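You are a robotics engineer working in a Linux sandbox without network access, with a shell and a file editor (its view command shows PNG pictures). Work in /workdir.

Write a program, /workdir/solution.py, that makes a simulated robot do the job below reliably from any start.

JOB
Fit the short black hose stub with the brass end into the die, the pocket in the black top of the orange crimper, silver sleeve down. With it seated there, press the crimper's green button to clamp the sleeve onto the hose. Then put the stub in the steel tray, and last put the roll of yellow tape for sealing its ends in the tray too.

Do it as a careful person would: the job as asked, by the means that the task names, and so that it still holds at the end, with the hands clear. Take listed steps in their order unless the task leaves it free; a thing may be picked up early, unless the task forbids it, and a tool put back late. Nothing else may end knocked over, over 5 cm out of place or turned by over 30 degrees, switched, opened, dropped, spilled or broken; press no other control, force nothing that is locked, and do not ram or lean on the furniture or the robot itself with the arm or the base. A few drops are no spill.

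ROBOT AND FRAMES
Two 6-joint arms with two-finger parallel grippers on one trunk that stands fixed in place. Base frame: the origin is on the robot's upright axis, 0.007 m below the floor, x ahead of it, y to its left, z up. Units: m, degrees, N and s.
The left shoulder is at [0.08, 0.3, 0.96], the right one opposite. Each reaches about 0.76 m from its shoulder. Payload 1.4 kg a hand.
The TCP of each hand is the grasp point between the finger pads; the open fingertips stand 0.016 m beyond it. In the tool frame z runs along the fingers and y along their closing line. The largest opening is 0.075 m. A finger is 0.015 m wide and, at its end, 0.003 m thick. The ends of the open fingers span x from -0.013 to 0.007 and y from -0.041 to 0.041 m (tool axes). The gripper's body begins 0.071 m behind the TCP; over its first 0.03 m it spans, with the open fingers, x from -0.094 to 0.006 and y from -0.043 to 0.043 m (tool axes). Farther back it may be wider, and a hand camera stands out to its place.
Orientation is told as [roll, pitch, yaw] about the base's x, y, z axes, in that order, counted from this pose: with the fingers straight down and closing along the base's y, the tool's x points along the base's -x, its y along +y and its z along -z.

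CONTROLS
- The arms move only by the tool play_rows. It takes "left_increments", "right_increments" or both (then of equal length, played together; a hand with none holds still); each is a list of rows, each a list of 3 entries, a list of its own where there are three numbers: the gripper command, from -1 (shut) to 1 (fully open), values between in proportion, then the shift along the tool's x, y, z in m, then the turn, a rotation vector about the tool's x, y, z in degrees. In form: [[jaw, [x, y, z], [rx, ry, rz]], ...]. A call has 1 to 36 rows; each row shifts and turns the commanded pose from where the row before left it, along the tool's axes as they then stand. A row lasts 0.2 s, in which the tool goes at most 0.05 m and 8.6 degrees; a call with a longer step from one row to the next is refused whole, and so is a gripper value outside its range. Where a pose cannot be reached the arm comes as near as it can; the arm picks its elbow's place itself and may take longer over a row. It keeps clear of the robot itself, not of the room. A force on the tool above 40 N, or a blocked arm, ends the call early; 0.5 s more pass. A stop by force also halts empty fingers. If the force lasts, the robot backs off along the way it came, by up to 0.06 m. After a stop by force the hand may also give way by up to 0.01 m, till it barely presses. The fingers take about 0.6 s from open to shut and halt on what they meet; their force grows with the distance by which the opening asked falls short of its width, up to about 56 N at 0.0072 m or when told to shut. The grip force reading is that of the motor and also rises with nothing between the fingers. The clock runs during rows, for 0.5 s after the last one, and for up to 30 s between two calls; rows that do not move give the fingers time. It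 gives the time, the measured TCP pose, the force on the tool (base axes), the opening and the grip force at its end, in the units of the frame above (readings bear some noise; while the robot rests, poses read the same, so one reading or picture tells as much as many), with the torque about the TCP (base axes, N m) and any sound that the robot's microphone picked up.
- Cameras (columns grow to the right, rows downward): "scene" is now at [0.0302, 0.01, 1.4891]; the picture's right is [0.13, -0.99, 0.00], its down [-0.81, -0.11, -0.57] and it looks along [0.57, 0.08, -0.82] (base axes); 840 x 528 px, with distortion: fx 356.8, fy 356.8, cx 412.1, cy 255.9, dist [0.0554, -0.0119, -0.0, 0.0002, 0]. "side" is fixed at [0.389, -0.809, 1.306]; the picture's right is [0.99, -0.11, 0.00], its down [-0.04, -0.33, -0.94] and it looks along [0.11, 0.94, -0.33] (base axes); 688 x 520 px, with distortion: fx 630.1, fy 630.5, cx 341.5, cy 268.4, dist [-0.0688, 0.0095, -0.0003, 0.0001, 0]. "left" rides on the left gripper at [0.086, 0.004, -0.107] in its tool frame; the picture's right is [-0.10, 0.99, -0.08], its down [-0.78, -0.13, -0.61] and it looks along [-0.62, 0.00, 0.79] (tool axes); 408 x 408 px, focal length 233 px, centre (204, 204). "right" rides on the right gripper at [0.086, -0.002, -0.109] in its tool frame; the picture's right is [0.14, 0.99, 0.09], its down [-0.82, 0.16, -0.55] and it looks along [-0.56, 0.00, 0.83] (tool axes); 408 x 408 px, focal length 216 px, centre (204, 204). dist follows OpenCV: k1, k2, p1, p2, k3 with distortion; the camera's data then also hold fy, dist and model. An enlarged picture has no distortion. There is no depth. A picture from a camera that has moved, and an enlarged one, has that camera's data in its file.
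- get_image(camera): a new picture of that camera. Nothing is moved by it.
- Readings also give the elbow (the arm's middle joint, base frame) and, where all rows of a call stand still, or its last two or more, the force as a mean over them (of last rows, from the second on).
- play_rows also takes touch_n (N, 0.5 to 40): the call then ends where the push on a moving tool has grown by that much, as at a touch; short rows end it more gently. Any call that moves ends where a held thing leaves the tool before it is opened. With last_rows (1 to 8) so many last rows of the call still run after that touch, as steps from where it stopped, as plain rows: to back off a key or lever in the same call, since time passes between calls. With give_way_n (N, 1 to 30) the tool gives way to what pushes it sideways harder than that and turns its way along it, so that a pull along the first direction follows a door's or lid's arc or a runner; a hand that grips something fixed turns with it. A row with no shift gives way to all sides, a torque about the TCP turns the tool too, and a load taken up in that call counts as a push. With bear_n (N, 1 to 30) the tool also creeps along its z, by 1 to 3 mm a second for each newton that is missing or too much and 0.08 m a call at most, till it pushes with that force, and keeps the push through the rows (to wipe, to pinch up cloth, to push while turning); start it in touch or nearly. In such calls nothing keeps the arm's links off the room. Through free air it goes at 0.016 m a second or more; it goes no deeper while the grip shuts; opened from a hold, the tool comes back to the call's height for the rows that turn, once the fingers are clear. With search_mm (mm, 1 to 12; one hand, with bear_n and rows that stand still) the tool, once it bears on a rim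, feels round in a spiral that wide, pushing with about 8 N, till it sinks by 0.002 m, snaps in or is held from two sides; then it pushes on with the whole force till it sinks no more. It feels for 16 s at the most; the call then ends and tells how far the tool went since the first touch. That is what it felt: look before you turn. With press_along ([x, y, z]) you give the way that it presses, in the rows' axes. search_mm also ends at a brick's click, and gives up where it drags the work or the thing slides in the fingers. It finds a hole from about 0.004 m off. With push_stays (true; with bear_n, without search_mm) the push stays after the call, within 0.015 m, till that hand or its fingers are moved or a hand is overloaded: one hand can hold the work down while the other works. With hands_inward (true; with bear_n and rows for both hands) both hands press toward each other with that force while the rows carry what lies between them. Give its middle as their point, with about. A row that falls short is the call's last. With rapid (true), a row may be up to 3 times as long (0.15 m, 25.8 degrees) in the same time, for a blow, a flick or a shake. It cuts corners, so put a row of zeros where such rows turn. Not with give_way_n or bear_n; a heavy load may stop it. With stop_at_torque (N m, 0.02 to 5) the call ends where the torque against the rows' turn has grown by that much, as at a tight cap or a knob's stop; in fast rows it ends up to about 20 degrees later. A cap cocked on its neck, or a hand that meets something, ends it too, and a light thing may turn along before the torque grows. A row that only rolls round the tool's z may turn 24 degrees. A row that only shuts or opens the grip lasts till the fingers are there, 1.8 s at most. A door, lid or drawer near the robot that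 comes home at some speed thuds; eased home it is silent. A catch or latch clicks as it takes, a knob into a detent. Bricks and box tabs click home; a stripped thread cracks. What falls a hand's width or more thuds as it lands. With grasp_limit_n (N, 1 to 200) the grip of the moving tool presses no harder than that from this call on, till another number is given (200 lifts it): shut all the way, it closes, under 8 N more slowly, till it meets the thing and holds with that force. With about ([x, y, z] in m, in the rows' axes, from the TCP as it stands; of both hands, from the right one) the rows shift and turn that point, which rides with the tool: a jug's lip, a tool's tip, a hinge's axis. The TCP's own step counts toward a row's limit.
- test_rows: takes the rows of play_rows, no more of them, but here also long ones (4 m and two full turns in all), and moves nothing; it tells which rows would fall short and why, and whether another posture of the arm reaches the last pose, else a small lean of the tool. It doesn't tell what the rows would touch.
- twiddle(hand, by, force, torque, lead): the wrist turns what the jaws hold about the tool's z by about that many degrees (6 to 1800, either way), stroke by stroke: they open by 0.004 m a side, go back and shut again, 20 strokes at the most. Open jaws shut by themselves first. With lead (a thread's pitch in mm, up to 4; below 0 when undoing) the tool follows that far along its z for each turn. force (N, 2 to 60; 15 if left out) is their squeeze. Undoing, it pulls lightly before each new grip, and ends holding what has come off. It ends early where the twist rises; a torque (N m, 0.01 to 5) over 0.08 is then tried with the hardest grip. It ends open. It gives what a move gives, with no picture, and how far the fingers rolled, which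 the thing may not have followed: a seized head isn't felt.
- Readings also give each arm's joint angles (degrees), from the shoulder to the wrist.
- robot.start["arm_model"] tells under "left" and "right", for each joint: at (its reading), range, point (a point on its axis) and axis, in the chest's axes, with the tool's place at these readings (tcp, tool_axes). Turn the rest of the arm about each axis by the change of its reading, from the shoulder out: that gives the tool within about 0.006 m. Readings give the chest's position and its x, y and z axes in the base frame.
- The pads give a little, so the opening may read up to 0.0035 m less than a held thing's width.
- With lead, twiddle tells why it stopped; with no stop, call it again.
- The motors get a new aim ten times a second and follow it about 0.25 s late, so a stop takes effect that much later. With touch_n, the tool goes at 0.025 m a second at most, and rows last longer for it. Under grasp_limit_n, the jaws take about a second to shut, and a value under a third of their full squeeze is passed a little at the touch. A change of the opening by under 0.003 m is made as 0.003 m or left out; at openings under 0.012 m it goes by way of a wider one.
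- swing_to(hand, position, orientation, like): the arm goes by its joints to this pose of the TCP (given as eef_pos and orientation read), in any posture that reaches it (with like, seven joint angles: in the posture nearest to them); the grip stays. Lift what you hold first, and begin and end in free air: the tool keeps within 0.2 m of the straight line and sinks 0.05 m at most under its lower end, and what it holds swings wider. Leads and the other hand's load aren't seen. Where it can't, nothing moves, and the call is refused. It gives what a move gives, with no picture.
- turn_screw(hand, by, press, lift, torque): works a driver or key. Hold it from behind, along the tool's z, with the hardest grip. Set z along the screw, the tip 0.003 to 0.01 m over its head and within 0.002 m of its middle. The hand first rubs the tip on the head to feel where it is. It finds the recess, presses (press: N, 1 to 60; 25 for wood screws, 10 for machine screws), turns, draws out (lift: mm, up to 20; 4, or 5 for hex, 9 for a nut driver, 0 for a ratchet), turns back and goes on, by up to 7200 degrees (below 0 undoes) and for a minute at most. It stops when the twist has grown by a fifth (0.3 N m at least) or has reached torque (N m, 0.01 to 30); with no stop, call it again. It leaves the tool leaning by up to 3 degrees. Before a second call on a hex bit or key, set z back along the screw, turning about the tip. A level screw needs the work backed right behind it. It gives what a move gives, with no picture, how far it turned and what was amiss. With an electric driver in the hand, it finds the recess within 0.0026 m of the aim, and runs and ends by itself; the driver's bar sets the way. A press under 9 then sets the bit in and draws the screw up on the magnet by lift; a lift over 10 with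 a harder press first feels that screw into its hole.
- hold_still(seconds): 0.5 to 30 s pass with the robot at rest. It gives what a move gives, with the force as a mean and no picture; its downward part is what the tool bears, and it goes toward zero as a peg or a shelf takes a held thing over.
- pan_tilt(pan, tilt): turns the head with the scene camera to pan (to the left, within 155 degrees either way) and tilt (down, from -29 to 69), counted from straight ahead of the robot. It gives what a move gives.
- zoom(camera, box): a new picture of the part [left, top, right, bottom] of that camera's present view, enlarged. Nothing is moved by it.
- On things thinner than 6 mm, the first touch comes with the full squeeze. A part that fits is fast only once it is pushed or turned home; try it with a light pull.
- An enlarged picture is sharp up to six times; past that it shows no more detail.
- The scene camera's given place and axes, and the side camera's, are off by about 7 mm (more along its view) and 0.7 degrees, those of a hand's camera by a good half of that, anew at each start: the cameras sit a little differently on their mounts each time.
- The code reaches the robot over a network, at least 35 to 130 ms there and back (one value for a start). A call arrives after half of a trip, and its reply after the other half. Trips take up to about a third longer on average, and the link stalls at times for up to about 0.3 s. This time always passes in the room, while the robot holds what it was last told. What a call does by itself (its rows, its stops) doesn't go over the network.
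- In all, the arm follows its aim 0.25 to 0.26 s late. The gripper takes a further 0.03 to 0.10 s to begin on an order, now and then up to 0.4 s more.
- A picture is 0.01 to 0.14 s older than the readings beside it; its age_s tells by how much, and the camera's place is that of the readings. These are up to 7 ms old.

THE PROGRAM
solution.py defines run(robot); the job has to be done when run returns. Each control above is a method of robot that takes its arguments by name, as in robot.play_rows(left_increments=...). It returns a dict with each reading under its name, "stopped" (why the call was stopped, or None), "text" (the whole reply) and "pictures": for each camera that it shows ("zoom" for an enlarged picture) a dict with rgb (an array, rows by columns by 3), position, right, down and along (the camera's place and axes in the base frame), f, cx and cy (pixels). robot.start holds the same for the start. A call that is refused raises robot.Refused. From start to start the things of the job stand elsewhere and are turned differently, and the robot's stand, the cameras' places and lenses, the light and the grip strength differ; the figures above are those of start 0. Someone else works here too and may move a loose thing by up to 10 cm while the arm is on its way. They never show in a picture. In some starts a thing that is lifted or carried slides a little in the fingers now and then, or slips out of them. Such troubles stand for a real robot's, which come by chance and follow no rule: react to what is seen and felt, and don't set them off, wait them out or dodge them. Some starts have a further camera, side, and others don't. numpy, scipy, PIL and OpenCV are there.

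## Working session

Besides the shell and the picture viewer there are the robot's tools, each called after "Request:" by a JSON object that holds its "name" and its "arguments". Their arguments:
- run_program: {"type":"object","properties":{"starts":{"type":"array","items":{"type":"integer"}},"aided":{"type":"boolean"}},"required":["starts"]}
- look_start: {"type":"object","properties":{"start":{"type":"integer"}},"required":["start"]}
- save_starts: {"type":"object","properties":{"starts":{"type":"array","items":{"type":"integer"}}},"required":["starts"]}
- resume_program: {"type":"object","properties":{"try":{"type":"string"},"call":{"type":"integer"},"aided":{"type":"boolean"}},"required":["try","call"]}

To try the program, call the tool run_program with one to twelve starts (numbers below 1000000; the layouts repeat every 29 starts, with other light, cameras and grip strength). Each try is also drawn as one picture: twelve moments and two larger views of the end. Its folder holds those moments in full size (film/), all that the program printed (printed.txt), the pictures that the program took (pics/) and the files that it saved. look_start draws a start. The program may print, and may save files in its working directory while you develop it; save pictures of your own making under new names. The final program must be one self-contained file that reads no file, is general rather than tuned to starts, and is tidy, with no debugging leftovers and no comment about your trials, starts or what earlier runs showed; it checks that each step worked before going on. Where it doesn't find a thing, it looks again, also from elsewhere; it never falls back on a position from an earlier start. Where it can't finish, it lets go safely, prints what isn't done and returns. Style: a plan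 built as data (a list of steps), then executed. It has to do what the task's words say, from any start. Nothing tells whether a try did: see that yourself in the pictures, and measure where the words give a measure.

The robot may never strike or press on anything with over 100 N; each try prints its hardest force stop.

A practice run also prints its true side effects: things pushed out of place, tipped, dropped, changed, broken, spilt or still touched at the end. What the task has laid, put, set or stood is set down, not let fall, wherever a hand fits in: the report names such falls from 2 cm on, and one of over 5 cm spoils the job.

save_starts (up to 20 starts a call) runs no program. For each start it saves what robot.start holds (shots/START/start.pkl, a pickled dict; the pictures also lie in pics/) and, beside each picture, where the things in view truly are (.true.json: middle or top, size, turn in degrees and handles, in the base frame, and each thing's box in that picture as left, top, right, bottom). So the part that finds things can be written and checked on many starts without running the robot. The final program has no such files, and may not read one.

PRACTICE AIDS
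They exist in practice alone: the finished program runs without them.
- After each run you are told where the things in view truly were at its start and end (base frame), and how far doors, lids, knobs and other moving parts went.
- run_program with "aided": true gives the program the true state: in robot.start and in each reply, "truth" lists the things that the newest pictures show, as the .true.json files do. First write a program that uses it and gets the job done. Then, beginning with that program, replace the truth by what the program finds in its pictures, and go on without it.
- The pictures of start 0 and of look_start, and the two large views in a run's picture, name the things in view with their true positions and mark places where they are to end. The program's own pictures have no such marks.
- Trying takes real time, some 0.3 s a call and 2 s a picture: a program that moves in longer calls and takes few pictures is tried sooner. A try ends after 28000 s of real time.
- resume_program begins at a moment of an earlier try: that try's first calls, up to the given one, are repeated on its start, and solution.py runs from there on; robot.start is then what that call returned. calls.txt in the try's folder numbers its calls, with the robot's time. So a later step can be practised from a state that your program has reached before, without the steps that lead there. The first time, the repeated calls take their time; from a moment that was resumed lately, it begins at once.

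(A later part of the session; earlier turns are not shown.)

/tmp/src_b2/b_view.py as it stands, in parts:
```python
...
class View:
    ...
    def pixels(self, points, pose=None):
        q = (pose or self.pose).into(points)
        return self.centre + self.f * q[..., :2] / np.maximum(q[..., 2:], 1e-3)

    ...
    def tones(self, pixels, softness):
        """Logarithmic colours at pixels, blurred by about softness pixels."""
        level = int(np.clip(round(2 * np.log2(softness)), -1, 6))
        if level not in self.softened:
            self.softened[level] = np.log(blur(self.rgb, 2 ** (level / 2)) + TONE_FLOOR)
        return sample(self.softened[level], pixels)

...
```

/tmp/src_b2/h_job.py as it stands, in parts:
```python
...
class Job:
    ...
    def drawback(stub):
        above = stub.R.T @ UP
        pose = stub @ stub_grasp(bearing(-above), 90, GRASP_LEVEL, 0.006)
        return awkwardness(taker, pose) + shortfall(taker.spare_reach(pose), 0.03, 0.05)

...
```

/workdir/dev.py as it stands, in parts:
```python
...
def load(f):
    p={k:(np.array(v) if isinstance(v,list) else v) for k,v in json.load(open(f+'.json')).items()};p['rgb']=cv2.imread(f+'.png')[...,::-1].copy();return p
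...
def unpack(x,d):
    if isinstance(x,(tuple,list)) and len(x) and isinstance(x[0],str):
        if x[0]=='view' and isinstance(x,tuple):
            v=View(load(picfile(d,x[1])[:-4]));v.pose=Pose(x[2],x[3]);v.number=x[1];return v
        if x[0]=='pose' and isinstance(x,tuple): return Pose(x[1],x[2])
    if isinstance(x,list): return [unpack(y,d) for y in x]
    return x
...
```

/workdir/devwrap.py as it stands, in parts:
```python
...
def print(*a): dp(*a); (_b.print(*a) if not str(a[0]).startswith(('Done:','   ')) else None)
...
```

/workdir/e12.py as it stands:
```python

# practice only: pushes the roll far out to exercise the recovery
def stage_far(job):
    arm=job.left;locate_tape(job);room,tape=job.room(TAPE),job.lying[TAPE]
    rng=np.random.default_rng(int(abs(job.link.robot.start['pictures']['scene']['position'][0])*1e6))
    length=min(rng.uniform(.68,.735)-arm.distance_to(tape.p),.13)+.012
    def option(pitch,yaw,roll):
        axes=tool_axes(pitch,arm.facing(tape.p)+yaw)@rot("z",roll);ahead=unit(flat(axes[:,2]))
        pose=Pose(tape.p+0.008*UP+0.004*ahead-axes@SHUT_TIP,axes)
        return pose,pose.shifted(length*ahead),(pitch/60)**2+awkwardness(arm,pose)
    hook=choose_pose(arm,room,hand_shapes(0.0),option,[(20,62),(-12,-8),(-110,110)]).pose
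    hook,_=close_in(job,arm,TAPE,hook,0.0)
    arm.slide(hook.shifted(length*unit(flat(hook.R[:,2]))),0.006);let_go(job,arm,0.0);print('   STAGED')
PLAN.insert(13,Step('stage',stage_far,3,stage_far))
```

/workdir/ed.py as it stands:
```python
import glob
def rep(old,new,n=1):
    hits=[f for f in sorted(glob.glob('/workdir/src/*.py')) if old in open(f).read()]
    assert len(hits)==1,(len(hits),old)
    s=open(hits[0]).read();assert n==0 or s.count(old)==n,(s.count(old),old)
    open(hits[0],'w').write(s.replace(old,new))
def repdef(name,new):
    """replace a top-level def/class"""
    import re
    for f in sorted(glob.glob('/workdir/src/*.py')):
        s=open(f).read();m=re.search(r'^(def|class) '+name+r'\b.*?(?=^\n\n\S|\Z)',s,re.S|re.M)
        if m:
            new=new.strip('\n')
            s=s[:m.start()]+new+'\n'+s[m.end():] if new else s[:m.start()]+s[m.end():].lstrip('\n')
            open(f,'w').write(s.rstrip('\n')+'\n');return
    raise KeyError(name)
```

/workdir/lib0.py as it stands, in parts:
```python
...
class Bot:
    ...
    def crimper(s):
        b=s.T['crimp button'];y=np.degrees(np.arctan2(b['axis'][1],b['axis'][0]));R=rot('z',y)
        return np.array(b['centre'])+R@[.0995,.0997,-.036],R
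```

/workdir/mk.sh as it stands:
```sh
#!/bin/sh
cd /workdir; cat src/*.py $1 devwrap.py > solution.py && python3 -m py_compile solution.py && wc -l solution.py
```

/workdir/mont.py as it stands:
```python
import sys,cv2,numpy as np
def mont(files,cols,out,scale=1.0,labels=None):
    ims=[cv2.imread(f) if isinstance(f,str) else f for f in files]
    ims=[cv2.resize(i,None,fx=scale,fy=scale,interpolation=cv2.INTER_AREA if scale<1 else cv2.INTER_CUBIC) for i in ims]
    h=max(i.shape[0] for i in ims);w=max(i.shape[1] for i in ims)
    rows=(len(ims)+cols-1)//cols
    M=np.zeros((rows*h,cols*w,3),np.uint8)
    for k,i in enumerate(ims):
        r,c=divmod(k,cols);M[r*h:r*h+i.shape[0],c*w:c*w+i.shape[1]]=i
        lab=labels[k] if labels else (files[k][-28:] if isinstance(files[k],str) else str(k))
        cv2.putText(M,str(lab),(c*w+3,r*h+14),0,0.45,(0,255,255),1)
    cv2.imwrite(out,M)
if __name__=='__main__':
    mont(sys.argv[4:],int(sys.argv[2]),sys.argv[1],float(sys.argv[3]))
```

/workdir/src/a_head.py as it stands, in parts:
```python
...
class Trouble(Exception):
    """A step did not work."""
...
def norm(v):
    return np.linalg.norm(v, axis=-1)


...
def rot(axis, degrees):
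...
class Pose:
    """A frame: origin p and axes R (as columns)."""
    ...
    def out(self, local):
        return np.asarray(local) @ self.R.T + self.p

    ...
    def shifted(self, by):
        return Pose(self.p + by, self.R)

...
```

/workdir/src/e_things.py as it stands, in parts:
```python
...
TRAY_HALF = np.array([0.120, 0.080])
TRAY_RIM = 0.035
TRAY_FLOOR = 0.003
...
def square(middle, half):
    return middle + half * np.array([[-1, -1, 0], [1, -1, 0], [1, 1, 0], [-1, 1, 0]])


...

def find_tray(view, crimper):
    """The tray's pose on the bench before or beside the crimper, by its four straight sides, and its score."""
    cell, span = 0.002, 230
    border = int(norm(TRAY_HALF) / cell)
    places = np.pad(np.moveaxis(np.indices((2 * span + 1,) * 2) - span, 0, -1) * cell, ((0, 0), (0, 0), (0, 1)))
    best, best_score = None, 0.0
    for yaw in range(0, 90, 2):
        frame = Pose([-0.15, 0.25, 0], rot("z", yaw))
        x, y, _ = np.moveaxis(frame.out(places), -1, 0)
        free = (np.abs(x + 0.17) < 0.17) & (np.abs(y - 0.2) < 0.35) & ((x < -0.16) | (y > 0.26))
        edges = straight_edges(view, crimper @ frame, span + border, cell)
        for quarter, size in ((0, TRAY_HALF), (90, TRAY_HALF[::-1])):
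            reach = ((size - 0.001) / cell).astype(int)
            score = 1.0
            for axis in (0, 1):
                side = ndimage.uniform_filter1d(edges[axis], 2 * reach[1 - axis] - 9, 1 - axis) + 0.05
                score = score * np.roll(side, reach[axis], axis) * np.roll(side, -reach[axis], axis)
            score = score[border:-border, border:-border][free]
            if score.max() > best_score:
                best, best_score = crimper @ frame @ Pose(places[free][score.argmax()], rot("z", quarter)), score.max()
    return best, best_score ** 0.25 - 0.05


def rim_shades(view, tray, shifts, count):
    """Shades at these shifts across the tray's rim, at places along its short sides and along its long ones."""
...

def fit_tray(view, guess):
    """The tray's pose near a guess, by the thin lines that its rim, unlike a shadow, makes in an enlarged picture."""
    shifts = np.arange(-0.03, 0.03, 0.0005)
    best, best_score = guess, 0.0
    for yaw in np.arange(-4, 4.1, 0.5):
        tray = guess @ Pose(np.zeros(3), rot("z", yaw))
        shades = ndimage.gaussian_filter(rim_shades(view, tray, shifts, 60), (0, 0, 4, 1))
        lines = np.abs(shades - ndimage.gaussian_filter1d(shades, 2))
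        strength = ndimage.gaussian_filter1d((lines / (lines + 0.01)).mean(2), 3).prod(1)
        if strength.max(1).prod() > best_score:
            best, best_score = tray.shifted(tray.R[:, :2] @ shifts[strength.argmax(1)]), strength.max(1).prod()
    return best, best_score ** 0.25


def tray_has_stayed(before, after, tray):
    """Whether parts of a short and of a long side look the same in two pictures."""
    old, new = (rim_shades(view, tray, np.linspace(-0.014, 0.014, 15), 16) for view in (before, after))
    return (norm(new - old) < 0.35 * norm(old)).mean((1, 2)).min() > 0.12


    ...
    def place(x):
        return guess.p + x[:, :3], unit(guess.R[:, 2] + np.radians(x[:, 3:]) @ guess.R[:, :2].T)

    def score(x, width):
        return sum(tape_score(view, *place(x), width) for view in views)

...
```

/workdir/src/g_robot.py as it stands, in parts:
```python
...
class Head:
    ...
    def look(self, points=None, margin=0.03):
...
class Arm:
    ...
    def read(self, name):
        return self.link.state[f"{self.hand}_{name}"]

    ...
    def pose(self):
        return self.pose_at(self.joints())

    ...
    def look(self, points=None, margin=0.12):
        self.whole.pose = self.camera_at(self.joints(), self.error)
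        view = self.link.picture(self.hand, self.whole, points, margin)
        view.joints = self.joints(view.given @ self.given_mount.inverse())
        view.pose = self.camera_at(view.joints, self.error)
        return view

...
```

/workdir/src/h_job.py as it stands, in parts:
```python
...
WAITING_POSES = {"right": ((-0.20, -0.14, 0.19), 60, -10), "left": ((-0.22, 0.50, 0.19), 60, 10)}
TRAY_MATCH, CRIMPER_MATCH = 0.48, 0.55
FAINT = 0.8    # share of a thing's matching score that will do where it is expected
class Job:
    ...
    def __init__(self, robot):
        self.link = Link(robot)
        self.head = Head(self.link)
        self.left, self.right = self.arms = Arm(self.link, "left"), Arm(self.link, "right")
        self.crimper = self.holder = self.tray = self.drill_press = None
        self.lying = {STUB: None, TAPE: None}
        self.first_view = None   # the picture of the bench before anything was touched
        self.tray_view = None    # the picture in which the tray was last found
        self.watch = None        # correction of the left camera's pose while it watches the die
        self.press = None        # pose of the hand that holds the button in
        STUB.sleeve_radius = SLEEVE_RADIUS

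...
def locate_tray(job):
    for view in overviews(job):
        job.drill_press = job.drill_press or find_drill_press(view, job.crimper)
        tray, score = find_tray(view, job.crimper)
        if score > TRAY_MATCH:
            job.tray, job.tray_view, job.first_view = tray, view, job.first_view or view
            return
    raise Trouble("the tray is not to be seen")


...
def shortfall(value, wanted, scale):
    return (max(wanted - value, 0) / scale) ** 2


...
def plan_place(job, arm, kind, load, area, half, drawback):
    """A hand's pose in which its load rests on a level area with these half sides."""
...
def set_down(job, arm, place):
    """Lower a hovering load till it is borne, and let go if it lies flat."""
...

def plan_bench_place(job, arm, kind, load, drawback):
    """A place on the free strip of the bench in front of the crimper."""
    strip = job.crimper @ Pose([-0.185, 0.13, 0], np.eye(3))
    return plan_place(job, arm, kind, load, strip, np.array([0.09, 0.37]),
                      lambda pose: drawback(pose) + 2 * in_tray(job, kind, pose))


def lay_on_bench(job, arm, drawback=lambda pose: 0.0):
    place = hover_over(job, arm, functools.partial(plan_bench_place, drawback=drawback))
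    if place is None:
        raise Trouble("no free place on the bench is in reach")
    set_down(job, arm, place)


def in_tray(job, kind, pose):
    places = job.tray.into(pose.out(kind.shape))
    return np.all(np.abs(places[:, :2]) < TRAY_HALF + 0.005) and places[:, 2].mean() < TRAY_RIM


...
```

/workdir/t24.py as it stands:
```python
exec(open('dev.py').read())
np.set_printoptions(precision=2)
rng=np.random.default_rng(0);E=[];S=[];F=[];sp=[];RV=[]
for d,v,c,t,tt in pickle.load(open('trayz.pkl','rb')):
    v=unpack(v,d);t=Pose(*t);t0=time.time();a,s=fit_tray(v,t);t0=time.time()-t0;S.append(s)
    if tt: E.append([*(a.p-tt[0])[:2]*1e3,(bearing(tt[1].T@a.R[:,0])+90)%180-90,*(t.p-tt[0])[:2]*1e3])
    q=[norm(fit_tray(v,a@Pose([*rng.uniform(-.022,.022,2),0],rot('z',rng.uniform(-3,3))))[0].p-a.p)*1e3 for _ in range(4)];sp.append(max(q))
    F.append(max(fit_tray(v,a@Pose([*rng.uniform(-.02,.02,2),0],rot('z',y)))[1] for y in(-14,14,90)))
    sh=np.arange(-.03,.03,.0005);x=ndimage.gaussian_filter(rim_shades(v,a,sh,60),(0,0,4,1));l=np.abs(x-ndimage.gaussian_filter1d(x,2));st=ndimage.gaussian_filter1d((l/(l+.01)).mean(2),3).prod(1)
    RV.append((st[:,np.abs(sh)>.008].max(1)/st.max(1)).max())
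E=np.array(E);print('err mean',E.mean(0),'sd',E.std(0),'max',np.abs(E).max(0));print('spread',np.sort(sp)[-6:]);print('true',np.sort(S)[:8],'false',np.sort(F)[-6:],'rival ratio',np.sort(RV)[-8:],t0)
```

View /tmp/h.png

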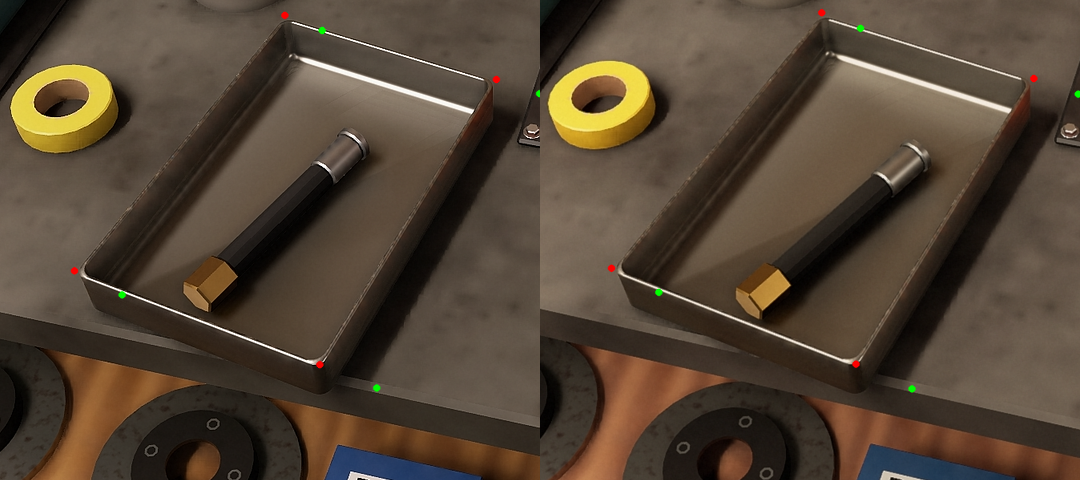

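```bash
cd /workdir && cat > t.py <<'EOF'
exec(open('dev.py').read())
np.set_printoptions(precision=2)
X=[];sh=np.arange(-.045,.045,.0005)
for d,v,c,t,tt in pickle.load(open('trayz.pkl','rb')):
    v=unpack(v,d);t=Pose(*t);a,s=fit_tray(v,t)
    if norm(a.p-t.p)>.025: a=t
    H=TRAY_RIM;r=rim_shades(v,a,sh,60);TRAY_RIM=TRAY_FLOOR;f=rim_shades(v,a,sh,60);TRAY_RIM=H;X.append([r,f])
X=np.array(X)
for al in(.5,2,4):
 for c in(.005,.015):
  x=ndimage.gaussian_filter(X,(0,0,0,0,al,1));l=np.abs(x-ndimage.gaussian_filter1d(x,2));l=ndimage.gaussian_filter1d((l/(l+c)).mean(-2),3)
  o=[]
  for nm,st in(('rim',l[:,0].prod(2)),('sum',(2*l[:,0]+l[:,1]).prod(2)),('prod',(l[:,0]**(2/3)*l[:,1]**(1/3)).prod(2)),('eq',(l[:,0]*l[:,1]).prod(2)**.5)):
    rv=(st[...,np.abs(sh)>.01].max(-1)/st[...,np.abs(sh)<.005].max(-1)).max(1);o.append(f'{nm} {np.sort(rv)[[-1,-5,26]]}')
  print(al,c,*o)
EOF
python3 t.py
```

```text
0.5 0.005 rim [0.9  0.73 0.55] sum [0.67 0.61 0.45] prod [0.67 0.59 0.42] eq [0.69 0.57 0.46]
0.5 0.015 rim [0.8  0.58 0.39] sum [0.51 0.48 0.3 ] prod [0.52 0.44 0.25] eq [0.54 0.4  0.27]
2 0.005 rim [0.91 0.71 0.5 ] sum [0.64 0.58 0.41] prod [0.63 0.56 0.39] eq [0.66 0.54 0.41]
2 0.015 rim [0.82 0.54 0.33] sum [0.49 0.44 0.25] prod [0.5  0.4  0.22] eq [0.52 0.38 0.25]
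4 0.005 rim [0.91 0.71 0.47] sum [0.65 0.59 0.4 ] prod [0.63 0.56 0.39] eq [0.65 0.53 0.4 ]
4 0.015 rim [0.82 0.55 0.3 ] sum [0.5  0.45 0.24] prod [0.48 0.39 0.22] eq [0.51 0.34 0.23]
```

```bash
cd /workdir && cat > p8.py <<'EOF'
from ed import *
repdef('rim_shades','''
def wall_shades(view, tray, height, shifts, count):
    """Shades at these shifts across the tray's wall, at places along its short sides and along its long ones."""
    along, across = np.meshgrid(np.linspace(-0.9, 0.9, count), shifts, indexing="ij")
    (x, y), z = TRAY_HALF - 0.0015, np.full_like(along, height)
    sides = [[np.stack([sign * x + across, along * y, z], -1) for sign in (-1, 1)],
             [np.stack([along * x, sign * y + across, z], -1) for sign in (-1, 1)]]
    shades = view.tones(view.pixels(tray.out(sides)), 0.8).mean(-1)
    return shades - shades.mean(-1, keepdims=True)
''')
repdef('fit_tray','''
def fit_tray(view, guess):
    """The tray's pose near a guess, by the fine lines of its rim and floor in an enlarged picture, and its score."""
    shifts = np.arange(-0.035, 0.035, 0.0005)
    best, best_score = guess, 0.0
    for yaw in np.arange(-4, 4.1, 0.5):
        tray = guess @ Pose(np.zeros(3), rot("z", yaw))
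        shades = np.hstack([wall_shades(view, tray, height, shifts, 60) for height in (TRAY_RIM, TRAY_FLOOR)])
        shades = ndimage.gaussian_filter(shades, (0, 0, 4, 1))
        lines = np.abs(shades - ndimage.gaussian_filter1d(shades, 2))
        strength = ndimage.gaussian_filter1d((lines / (lines + 0.015)).mean(2), 3).prod(1)
        if strength.max(1).prod() > best_score:
            best, best_score = tray.shifted(tray.R[:, :2] @ shifts[strength.argmax(1)]), strength.max(1).prod()
    return best, best_score ** (1 / 8)
''')
rep("rim_shades(view, tray, np.linspace","wall_shades(view, tray, TRAY_RIM, np.linspace")
EOF
python3 p8.py; sed -i '/sh=np.arange/d; /RV.append/d' t24.py; python3 t24.py
```

```text
err mean [-1.93 -0.62  0.06 -4.91 -1.65] sd [0.68 0.83 0.36 1.94 3.3 ] max [ 3.16  2.22  0.66 10.59 18.72]
spread [0.56 0.57 0.59 0.6  0.6  0.63]
true [0.51 0.54 0.55 0.55 0.55 0.56 0.56 0.56] false [0.28 0.28 0.28 0.28 0.29 0.33] rival ratio [] 0.08071017265319824
```

```bash
cd /workdir && cat > p8.py <<'EOF'
from ed import *
rep('''        tray, score = find_tray(view, job.crimper)
''','''        guess = guess_tray(view, job.crimper)
        tray, score = fit_tray(job.head.look(square(guess.p, 0.16)), guess)
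''')
rep('''def find_tray(view, crimper):
    """The tray's pose on the bench before or beside the crimper, by its four straight sides, and its score."""''','''def guess_tray(view, crimper):
    """Rough pose of the tray on the bench before or beside the crimper, by its four straight sides."""''')
rep("    return best, best_score ** 0.25 - 0.05\n","    return best\n")
rep("TRAY_MATCH, CRIMPER_MATCH = 0.48, 0.55","TRAY_MATCH, CRIMPER_MATCH = 0.39, 0.55")
rep('''        self.press = None ''','''        self.blocked = []        # spots on the bench where a load could not be set down
        self.press = None ''')
repdef('plan_bench_place','''
def plan_bench_place(job, arm, kind, load, drawback):
    """A place on the free strip of the bench in front of the crimper."""
    def drawbacks(pose):
        middle = pose.out(kind.shape).mean(0)
        return (drawback(pose) + 2 * in_tray(job, kind, pose)
                + sum(shortfall(norm(middle - spot), 0.12, 0.03) for spot in job.blocked))

    strip = job.crimper @ Pose([-0.185, 0.13, 0], np.eye(3))
    return plan_place(job, arm, kind, load, strip, np.array([0.09, 0.37]), drawbacks)
''')
rep('''        raise Trouble("no free place on the bench is in reach")
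    set_down(job, arm, place)
''','''        raise Trouble("no free place on the bench is in reach")
    try:
        set_down(job, arm, place)
    except Trouble:
        job.blocked.append(place.p)
        raise
''')
EOF
python3 p8.py; sed -i 's/\[(20,62),(-12,-8),(-110,110)\]).pose/[(20,62),(-16,-10),(40,110)]).pose/' e12.py; ./mk.sh e12.py; sed -n '/STAGED/,/Done: pick up the tape/p' runs/031_start242/dev.txt | grep -v "find_t\|Done" | sed 's/yaw .*//; s/ [0-9.]*s score//' | cut -c1-150
```

```text
2191 solution.py
   STAGED
   [142] fit_tape [0.8] at [752.9 319.  892.2] err [-0.2  1.  -9.2] 
   [142] choose_pose 1.2s left pitch 49 q [   0.1   58.5   50.3   26.4   23.3 -103. ] reach 27 leeway [0.9 1.5 1.5] cost 1.0
   [143] grip 0.0 lag [-1.1  0.1 -1.9]
   [146] fit_tape [0.8] at [753.6 321.9 891.2] err [  0.4   3.9 -10.2] 
   [149] fit_tape [0.7] at [753.5 322.3 891.5] err [ 0.3  4.4 -9.8] 
     offset [0. 0. 0.] q2 82
   [152] let_go lag [ 1.3 -0.2  3.8] F [5.7, -0.4, 0.4] true height 15.000000000000014 tilt 90
   [154] grip 0.0 lag [ 0.   0.  -0.2]
     moved [0. 0. 0.]
   [158] fit_tape [0.8] at [687.9 280.8 892.1] err [-0.2  0.7 -9.3] 
   [158] choose_pose 10.2s left pitch 40 q [-0.1 54.9 46.7 37.3 -2.1  1.4] reach 22 leeway [0.8 1.8 2.1] cost 7.3
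   [158] choose_pose 3.9s None cost inf
   [162] fit_tape [0.9] at [689.  280.5 889.6] err [  1.    0.4 -11.7] 
   [165] fit_tape [0.8] at [689.5 280.2 889.7] err [  1.4   0.1 -11.7] 
   [170] grip 0.0622 lag [ 2.4 -0.8  8.5]
   [172] fit_tape [0.5] at [682.9 279.4 950.7] err [ 0.8  2.3 -9.6] 
   [172] fit_tape [0.5] at [683.2 279.4 950.7] err [ 1.1  2.3 -9.6] 
   [172] slid 2.2 mid [ 7.5  0.3 11.1] axis [-66.4  -1.9 -74.7] open 0.0622
```

Request:
{"name": "run_program", "arguments": {"starts": [242,155,184,271], "aided": true}}

```text
start 242: the program ran to its end; ended at 341 s after 227 calls; force stops 0; side effects: none; picture: runs/032_start242/film.png
truly, at the start (base frame, m): hydraulic hose stub middle [0.549, -0.117, 0.969], turned -84.0 degrees; crimp button middle [0.672, -0.28, 0.924], slid to -0.0 (shut 0.0, open 0.004); parts tray middle [0.56, 0.088, 0.905], turned -82.0 degrees; electrical tape roll middle [0.672, 0.335, 0.897], turned 131.0 degrees; crimper jaw middle [0.777, -0.225, 0.967], slid to 0.0 (shut 0.0, open 0.018); rusty brake rotor middle [0.629, -0.659, 0.906], turned 33.0 degrees
truly, at the end (base frame, m): hydraulic hose stub middle [0.559, 0.063, 0.903], turned -155.0 degrees; crimp button middle [0.672, -0.28, 0.924], slid to -0.0 (shut 0.0, open 0.004); parts tray middle [0.56, 0.087, 0.905], turned -82.0 degrees; electrical tape roll middle [0.585, 0.152, 0.901], turned 179.0 degrees
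truly, parts that move: crimp button slides from 0 (shut) to 4 (open) mm: -0 at the start, -0 to 4 on the way, -0 at the end; crimper jaw slides from 0 (shut) to 18 (open) mm: 0 at the start, 0 to 14.2 on the way, 0.7 at the end; drill chuck turns from 0 (shut) to 360 (open) degrees: 0 at the start, 0 to 0 on the way, 0 at the end; drill quill slides from 0 (shut) to 85 (open) mm: -0 at the start, -0 to -0 on the way, -0 at the end; drill press switch turns from 0 (shut) to 90 (open) degrees: 0 at the start, 0 to 0 on the way, 0 at the end
Could not pick up the tape: the roll slipped out of the fingers.
calls 227 time 338.9

start 155: the program ran to its end; ended at 309 s after 207 calls; force stops 0; side effects: none; picture: runs/032_start155/film.png
truly, at the start (base frame, m): hydraulic hose stub middle [0.549, -0.117, 0.969], turned -84.0 degrees; crimper die top [0.781, -0.19, 0.948], turned -95.0 degrees; crimp button middle [0.672, -0.28, 0.924], slid to -0.0 (shut 0.0, open 0.004); parts tray middle [0.56, 0.088, 0.905], turned -82.0 degrees; electrical tape roll middle [0.672, 0.335, 0.897], turned 131.0 degrees; crimper jaw middle [0.777, -0.225, 0.967], slid to 0.0 (shut 0.0, open 0.018); rusty brake rotor middle [0.629, -0.659, 0.906], turned 33.0 degrees
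truly, at the end (base frame, m): hydraulic hose stub middle [0.557, 0.068, 0.903], turned -154.0 degrees; crimper die top [0.781, -0.19, 0.948], turned -95.0 degrees; crimp button middle [0.672, -0.28, 0.924], slid to -0.0 (shut 0.0, open 0.004); parts tray middle [0.56, 0.088, 0.905], turned -82.0 degrees; electrical tape roll middle [0.581, 0.151, 0.901], turned 158.0 degrees
truly, parts that move: crimp button slides from 0 (shut) to 4 (open) mm: -0 at the start, -0 to 4 on the way, -0 at the end; crimper jaw slides from 0 (shut) to 18 (open) mm: 0 at the start, 0 to 14.1 on the way, 0.7 at the end; drill chuck turns from 0 (shut) to 360 (open) degrees: 0 at the start, 0 to 0 on the way, 0 at the end; drill quill slides from 0 (shut) to 85 (open) mm: -0 at the start, -0 to -0 on the way, -0 at the end; drill press switch turns from 0 (shut) to 90 (open) degrees: 0 at the start, 0 to 0 on the way, 0 at the end
Could not pick up the tape: the roll slipped out of the fingers.
calls 207 time 307.1

start 184: the program ran to its end; ended at 295 s after 193 calls; force stops 0; side effects: none; picture: runs/032_start184/film.png
truly, at the start (base frame, m): hydraulic hose stub middle [0.549, -0.117, 0.969], turned -84.0 degrees; crimp button middle [0.672, -0.28, 0.924], slid to -0.0 (shut 0.0, open 0.004); parts tray middle [0.56, 0.088, 0.905], turned -82.0 degrees; electrical tape roll middle [0.672, 0.335, 0.897], turned 131.0 degrees; crimper jaw middle [0.777, -0.225, 0.967], slid to 0.0 (shut 0.0, open 0.018); rusty brake rotor middle [0.629, -0.659, 0.906], turned 33.0 degrees
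truly, at the end (base frame, m): hydraulic hose stub middle [0.564, 0.069, 0.903], turned 25.0 degrees; crimp button middle [0.672, -0.28, 0.924], slid to -0.0 (shut 0.0, open 0.004); parts tray middle [0.56, 0.088, 0.905], turned -82.0 degrees; electrical tape roll middle [0.585, 0.153, 0.901], turned 136.0 degrees
truly, parts that move: crimp button slides from 0 (shut) to 4 (open) mm: -0 at the start, -0 to 4 on the way, -0 at the end; crimper jaw slides from 0 (shut) to 18 (open) mm: 0 at the start, 0 to 14.2 on the way, 0.7 at the end; drill chuck turns from 0 (shut) to 360 (open) degrees: 0 at the start, 0 to 0 on the way, 0 at the end; drill quill slides from 0 (shut) to 85 (open) mm: -0 at the start, -0 to -0 on the way, -0 at the end; drill press switch turns from 0 (shut) to 90 (open) degrees: 0 at the start, 0 to 0 on the way, 0 at the end
calls 193 time 293.6

start 271: the program ran to its end; ended at 287 s after 190 calls; force stops 0; side effects: none; picture: runs/032_start271/film.png
truly, at the start (base frame, m): hydraulic hose stub middle [0.549, -0.117, 0.969], turned -84.0 degrees; crimp button middle [0.672, -0.28, 0.924], slid to -0.0 (shut 0.0, open 0.004); parts tray middle [0.56, 0.088, 0.905], turned -82.0 degrees; electrical tape roll middle [0.672, 0.335, 0.897], turned 131.0 degrees; crimper jaw middle [0.777, -0.225, 0.967], slid to 0.0 (shut 0.0, open 0.018); rusty brake rotor middle [0.629, -0.659, 0.906], turned 33.0 degrees
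truly, at the end (base frame, m): hydraulic hose stub middle [0.579, 0.073, 0.903], turned -129.0 degrees; crimp button middle [0.672, -0.28, 0.924], slid to -0.0 (shut 0.0, open 0.004); parts tray middle [0.56, 0.088, 0.905], turned -82.0 degrees; electrical tape roll middle [0.579, 0.154, 0.901], turned 165.0 degrees
truly, parts that move: crimp button slides from 0 (shut) to 4 (open) mm: -0 at the start, -0 to 4 on the way, -0 at the end; crimper jaw slides from 0 (shut) to 18 (open) mm: 0 at the start, 0 to 14.2 on the way, 0.7 at the end; drill chuck turns from 0 (shut) to 360 (open) degrees: 0 at the start, 0 to 0 on the way, 0 at the end; drill quill slides from 0 (shut) to 85 (open) mm: -0 at the start, -0 to -0 on the way, -0 at the end; drill press switch turns from 0 (shut) to 90 (open) degrees: 0 at the start, 0 to 0 on the way, 0 at the end
calls 190 time 285.1
```

```bash
cd /workdir && for s in 242 155 184 271; do echo == $s; sed -n '/STAGED/,/Done: pick up the tape/p' runs/032_start$s/dev.txt | grep "fit_tape\|grip 0.0[1-9]\|Could\|left pitch\|slid\|!!" | sed 's/yaw .*//; s/ [0-9.]*s score//; s/q \[.*\] reach/reach/' | cut -c1-110 | awk '/fit_tape/{l=$0;next}{if(l&&$0~/choose/)print l;l="";print}'; done
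```

```text
== 242
   [153] fit_tape [0.8] at [753.8 315.3 892.2] err [-0.5  1.5 -9. ] 
   [153] choose_pose 1.1s left pitch 50 reach 27 leeway [0.9 1.4 1.5] cost 0.9
   [170] fit_tape [0.8] at [683.9 287.8 891.8] err [-0.4  0.8 -9.4] 
   [170] choose_pose 3.8s left pitch 40 reach 23 leeway [0.9 1.8 2.1] cost 0.8
   [181] grip 0.0613 lag [ 0.6  0.1 -0. ]
   !! call 182 play_rows: stopped in row 7 (left hand): the held thing left the tool; the commanded pose is no
Could not pick up the tape: the roll slipped out of the fingers.
   [187] fit_tape [0.8] at [683.2 291.2 892. ] err [-0.1  1.1 -9.3] 
   [187] choose_pose 7.3s left pitch 40 reach 23 leeway [0.9 1.8 2.3] cost 0.8
   [206] grip 0.0615 lag [ 0.6 -1.1 -0.5]
   [208] slid 2.5 mid [4.7 0.1 6.9] axis [-64.3  -1.8 -76.6] open 0.0613
== 155
   [140] fit_tape [0.8] at [787.8 322.3 884.3] err [-0.4  0.6 -9.2] 
   [140] choose_pose 3.3s left pitch 58 reach 20 leeway [0.7 0.8 1.1] cost 1.5
   [157] fit_tape [0.8] at [673.3 284.8 884.5] err [-0.9  1.1 -9. ] 
   [157] choose_pose 3.4s left pitch 39 reach 25 leeway [0.9 1.6 1.6] cost 0.9
   [169] grip 0.065 lag [ 0.   0.3 -0.9]
   !! call 170 play_rows: stopped in row 8 (left hand): the held thing left the tool; the commanded pose is no
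Could not pick up the tape: the roll slipped out of the fingers.
   [175] fit_tape [0.8] at [665.5 289.8 884.2] err [-0.8  1.1 -9.3] 
   [175] choose_pose 3.2s left pitch 37 reach 24 leeway [1.1 1.6 1.6] cost 0.7
   [186] grip 0.0648 lag [0.1 0.6 2.1]
   [188] slid 2.7 mid [ 2.4 -0.3 11.2] axis [-61.7  -0.9 -78.7] open 0.0648
== 184
   [145] fit_tape [0.8] at [774.2 287.4 889.8] err [-0.5  1.1 -9.1] 
   [145] choose_pose 1.0s left pitch 53 reach 26 leeway [1.  1.  1.3] cost 0.9
   [161] fit_tape [0.8] at [669.8 272.8 889.8] err [ 0.3  1.4 -9.1] 
   [161] choose_pose 11.4s left pitch 39 reach 26 leeway [0.9 1.4 1.4] cost 7.1
   [172] grip 0.0633 lag [-1.   0.2  0.1]
   [174] slid 1.7 mid [ 1.7 -0.2  8.5] axis [-64.3  -1.3 -76.6] open 0.0633
== 271
   [141] fit_tape [0.8] at [779.9 314.1 893.4] err [-0.   0.4 -9.2] 
   [141] choose_pose 3.2s left pitch 58 reach 23 leeway [0.8 0.8 1.2] cost 1.2
   [157] fit_tape [0.8] at [669.  279.7 893.6] err [-0.8  1.3 -8.9] 
   [157] choose_pose 3.9s left pitch 39 reach 25 leeway [0.9 1.6 1.6] cost 0.4
   [169] grip 0.065 lag [ 1.4 -0.5 -0.1]
   [171] slid 1.9 mid [ 3.3 -0.2  7.5] axis [-64.2  -1.3 -76.7] open 0.065
```

```bash
cd /workdir && ./mk.sh && cat summ.py
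```

```text
2177 solution.py
import sys,re,glob,numpy as np
def nums(s): return [float(x) for x in re.findall(r'-?\d+\.?\d*|nan',s)]
for r in sys.argv[1:]:
  for d in sorted(glob.glob(f'runs/{int(r):03d}_*'),key=lambda d:int(d.split('start')[1].split('_')[0])):
    o=[];lastload=None
    for l in open(d+'/dev.txt'):
        l=l.strip()
        if l.startswith(('Could','Not','!!','REF')): o.append('\n      '+l[:150]+'\n     ')
        elif l.startswith('~~') and 'click' not in l: o.append(l)
        elif l.startswith('Done: seat') or l.startswith('Done: see that the stub is in') or l.startswith('Done: see that the stub stayed'): o.append('|')
        elif ' grip ' in l and 'grip 0.0 ' not in l: x=nums(l);o.append('G%.1f'%(x[1]*1e3)+('(lag%.0f)'%np.linalg.norm(x[2:5]) if np.linalg.norm(x[2:5])>4 else ''));lastload=None
        elif ' slid ' in l:
            x=nums(l)
            if x[-1]<.04:
                a=np.array(x[5:8])/100;t=-x[2]/a[0];ld='L%.0f/%.0f/%.0f°'%(75+t,x[4]+a[2]*t,np.degrees(np.arcsin(a[2])))
            else: ld='L%.0f/%.0f'%(x[2],x[4])
            if lastload is None or x[1]>5: o.append(ld+('(s%.0f)'%x[1] if x[1]>5 else ''))
            lastload=ld
        elif 'choose_pose' in l and 'None' not in l:
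            c=nums(l.split('cost')[1])[0];le=nums(l.split('leeway')[1])[0]
            if c>1.5 or le<.45: o.append('%s:c%.1f,l%.1f'%(l.split()[3][0],c,le))
        elif l.startswith('offset'):
            x=nums(l)
            if not any(k.startswith('off') for k in o): o.append('off%.0f,%.0f,%.0f q%.0f'%(*x[:3],x[4]))
        elif 'let_go' in l:
            x=nums(l.split('true height')[1]);o.append('let h%.0f t%s'%(x[0],x[1] if len(x)>1 else ''))
        elif l.startswith('moved'): x=nums(l);o.append('m%.0f,%.0f'%(np.hypot(*x[:2]),x[2]))
        elif 'jaw_travel' in l: o.append('J%.0f'%nums(l.split('s ',1)[1])[0])
        elif 'align_to' in l and nums(l)[-1]<.75: o.append('align%.2f'%nums(l)[-1])
        elif 'fit_mount' in l and nums(l)[2]<.5: o.append('mount%.2f'%nums(l)[2])
        elif 'find_tray' in l and nums(l.split('score')[1])[0]<.55: o.append('tray%.2f'%nums(l.split('score')[1])[0])
        elif 'fit_stub' in l or 'find_stub' in l:
            s=nums(l.split('score')[1].split(']')[0])
            if len(s)==2 and np.mean(s)<.45: o.append('st%.2f'%np.mean(s))
    print(d.split('start')[1]+':',' '.join(o))
```

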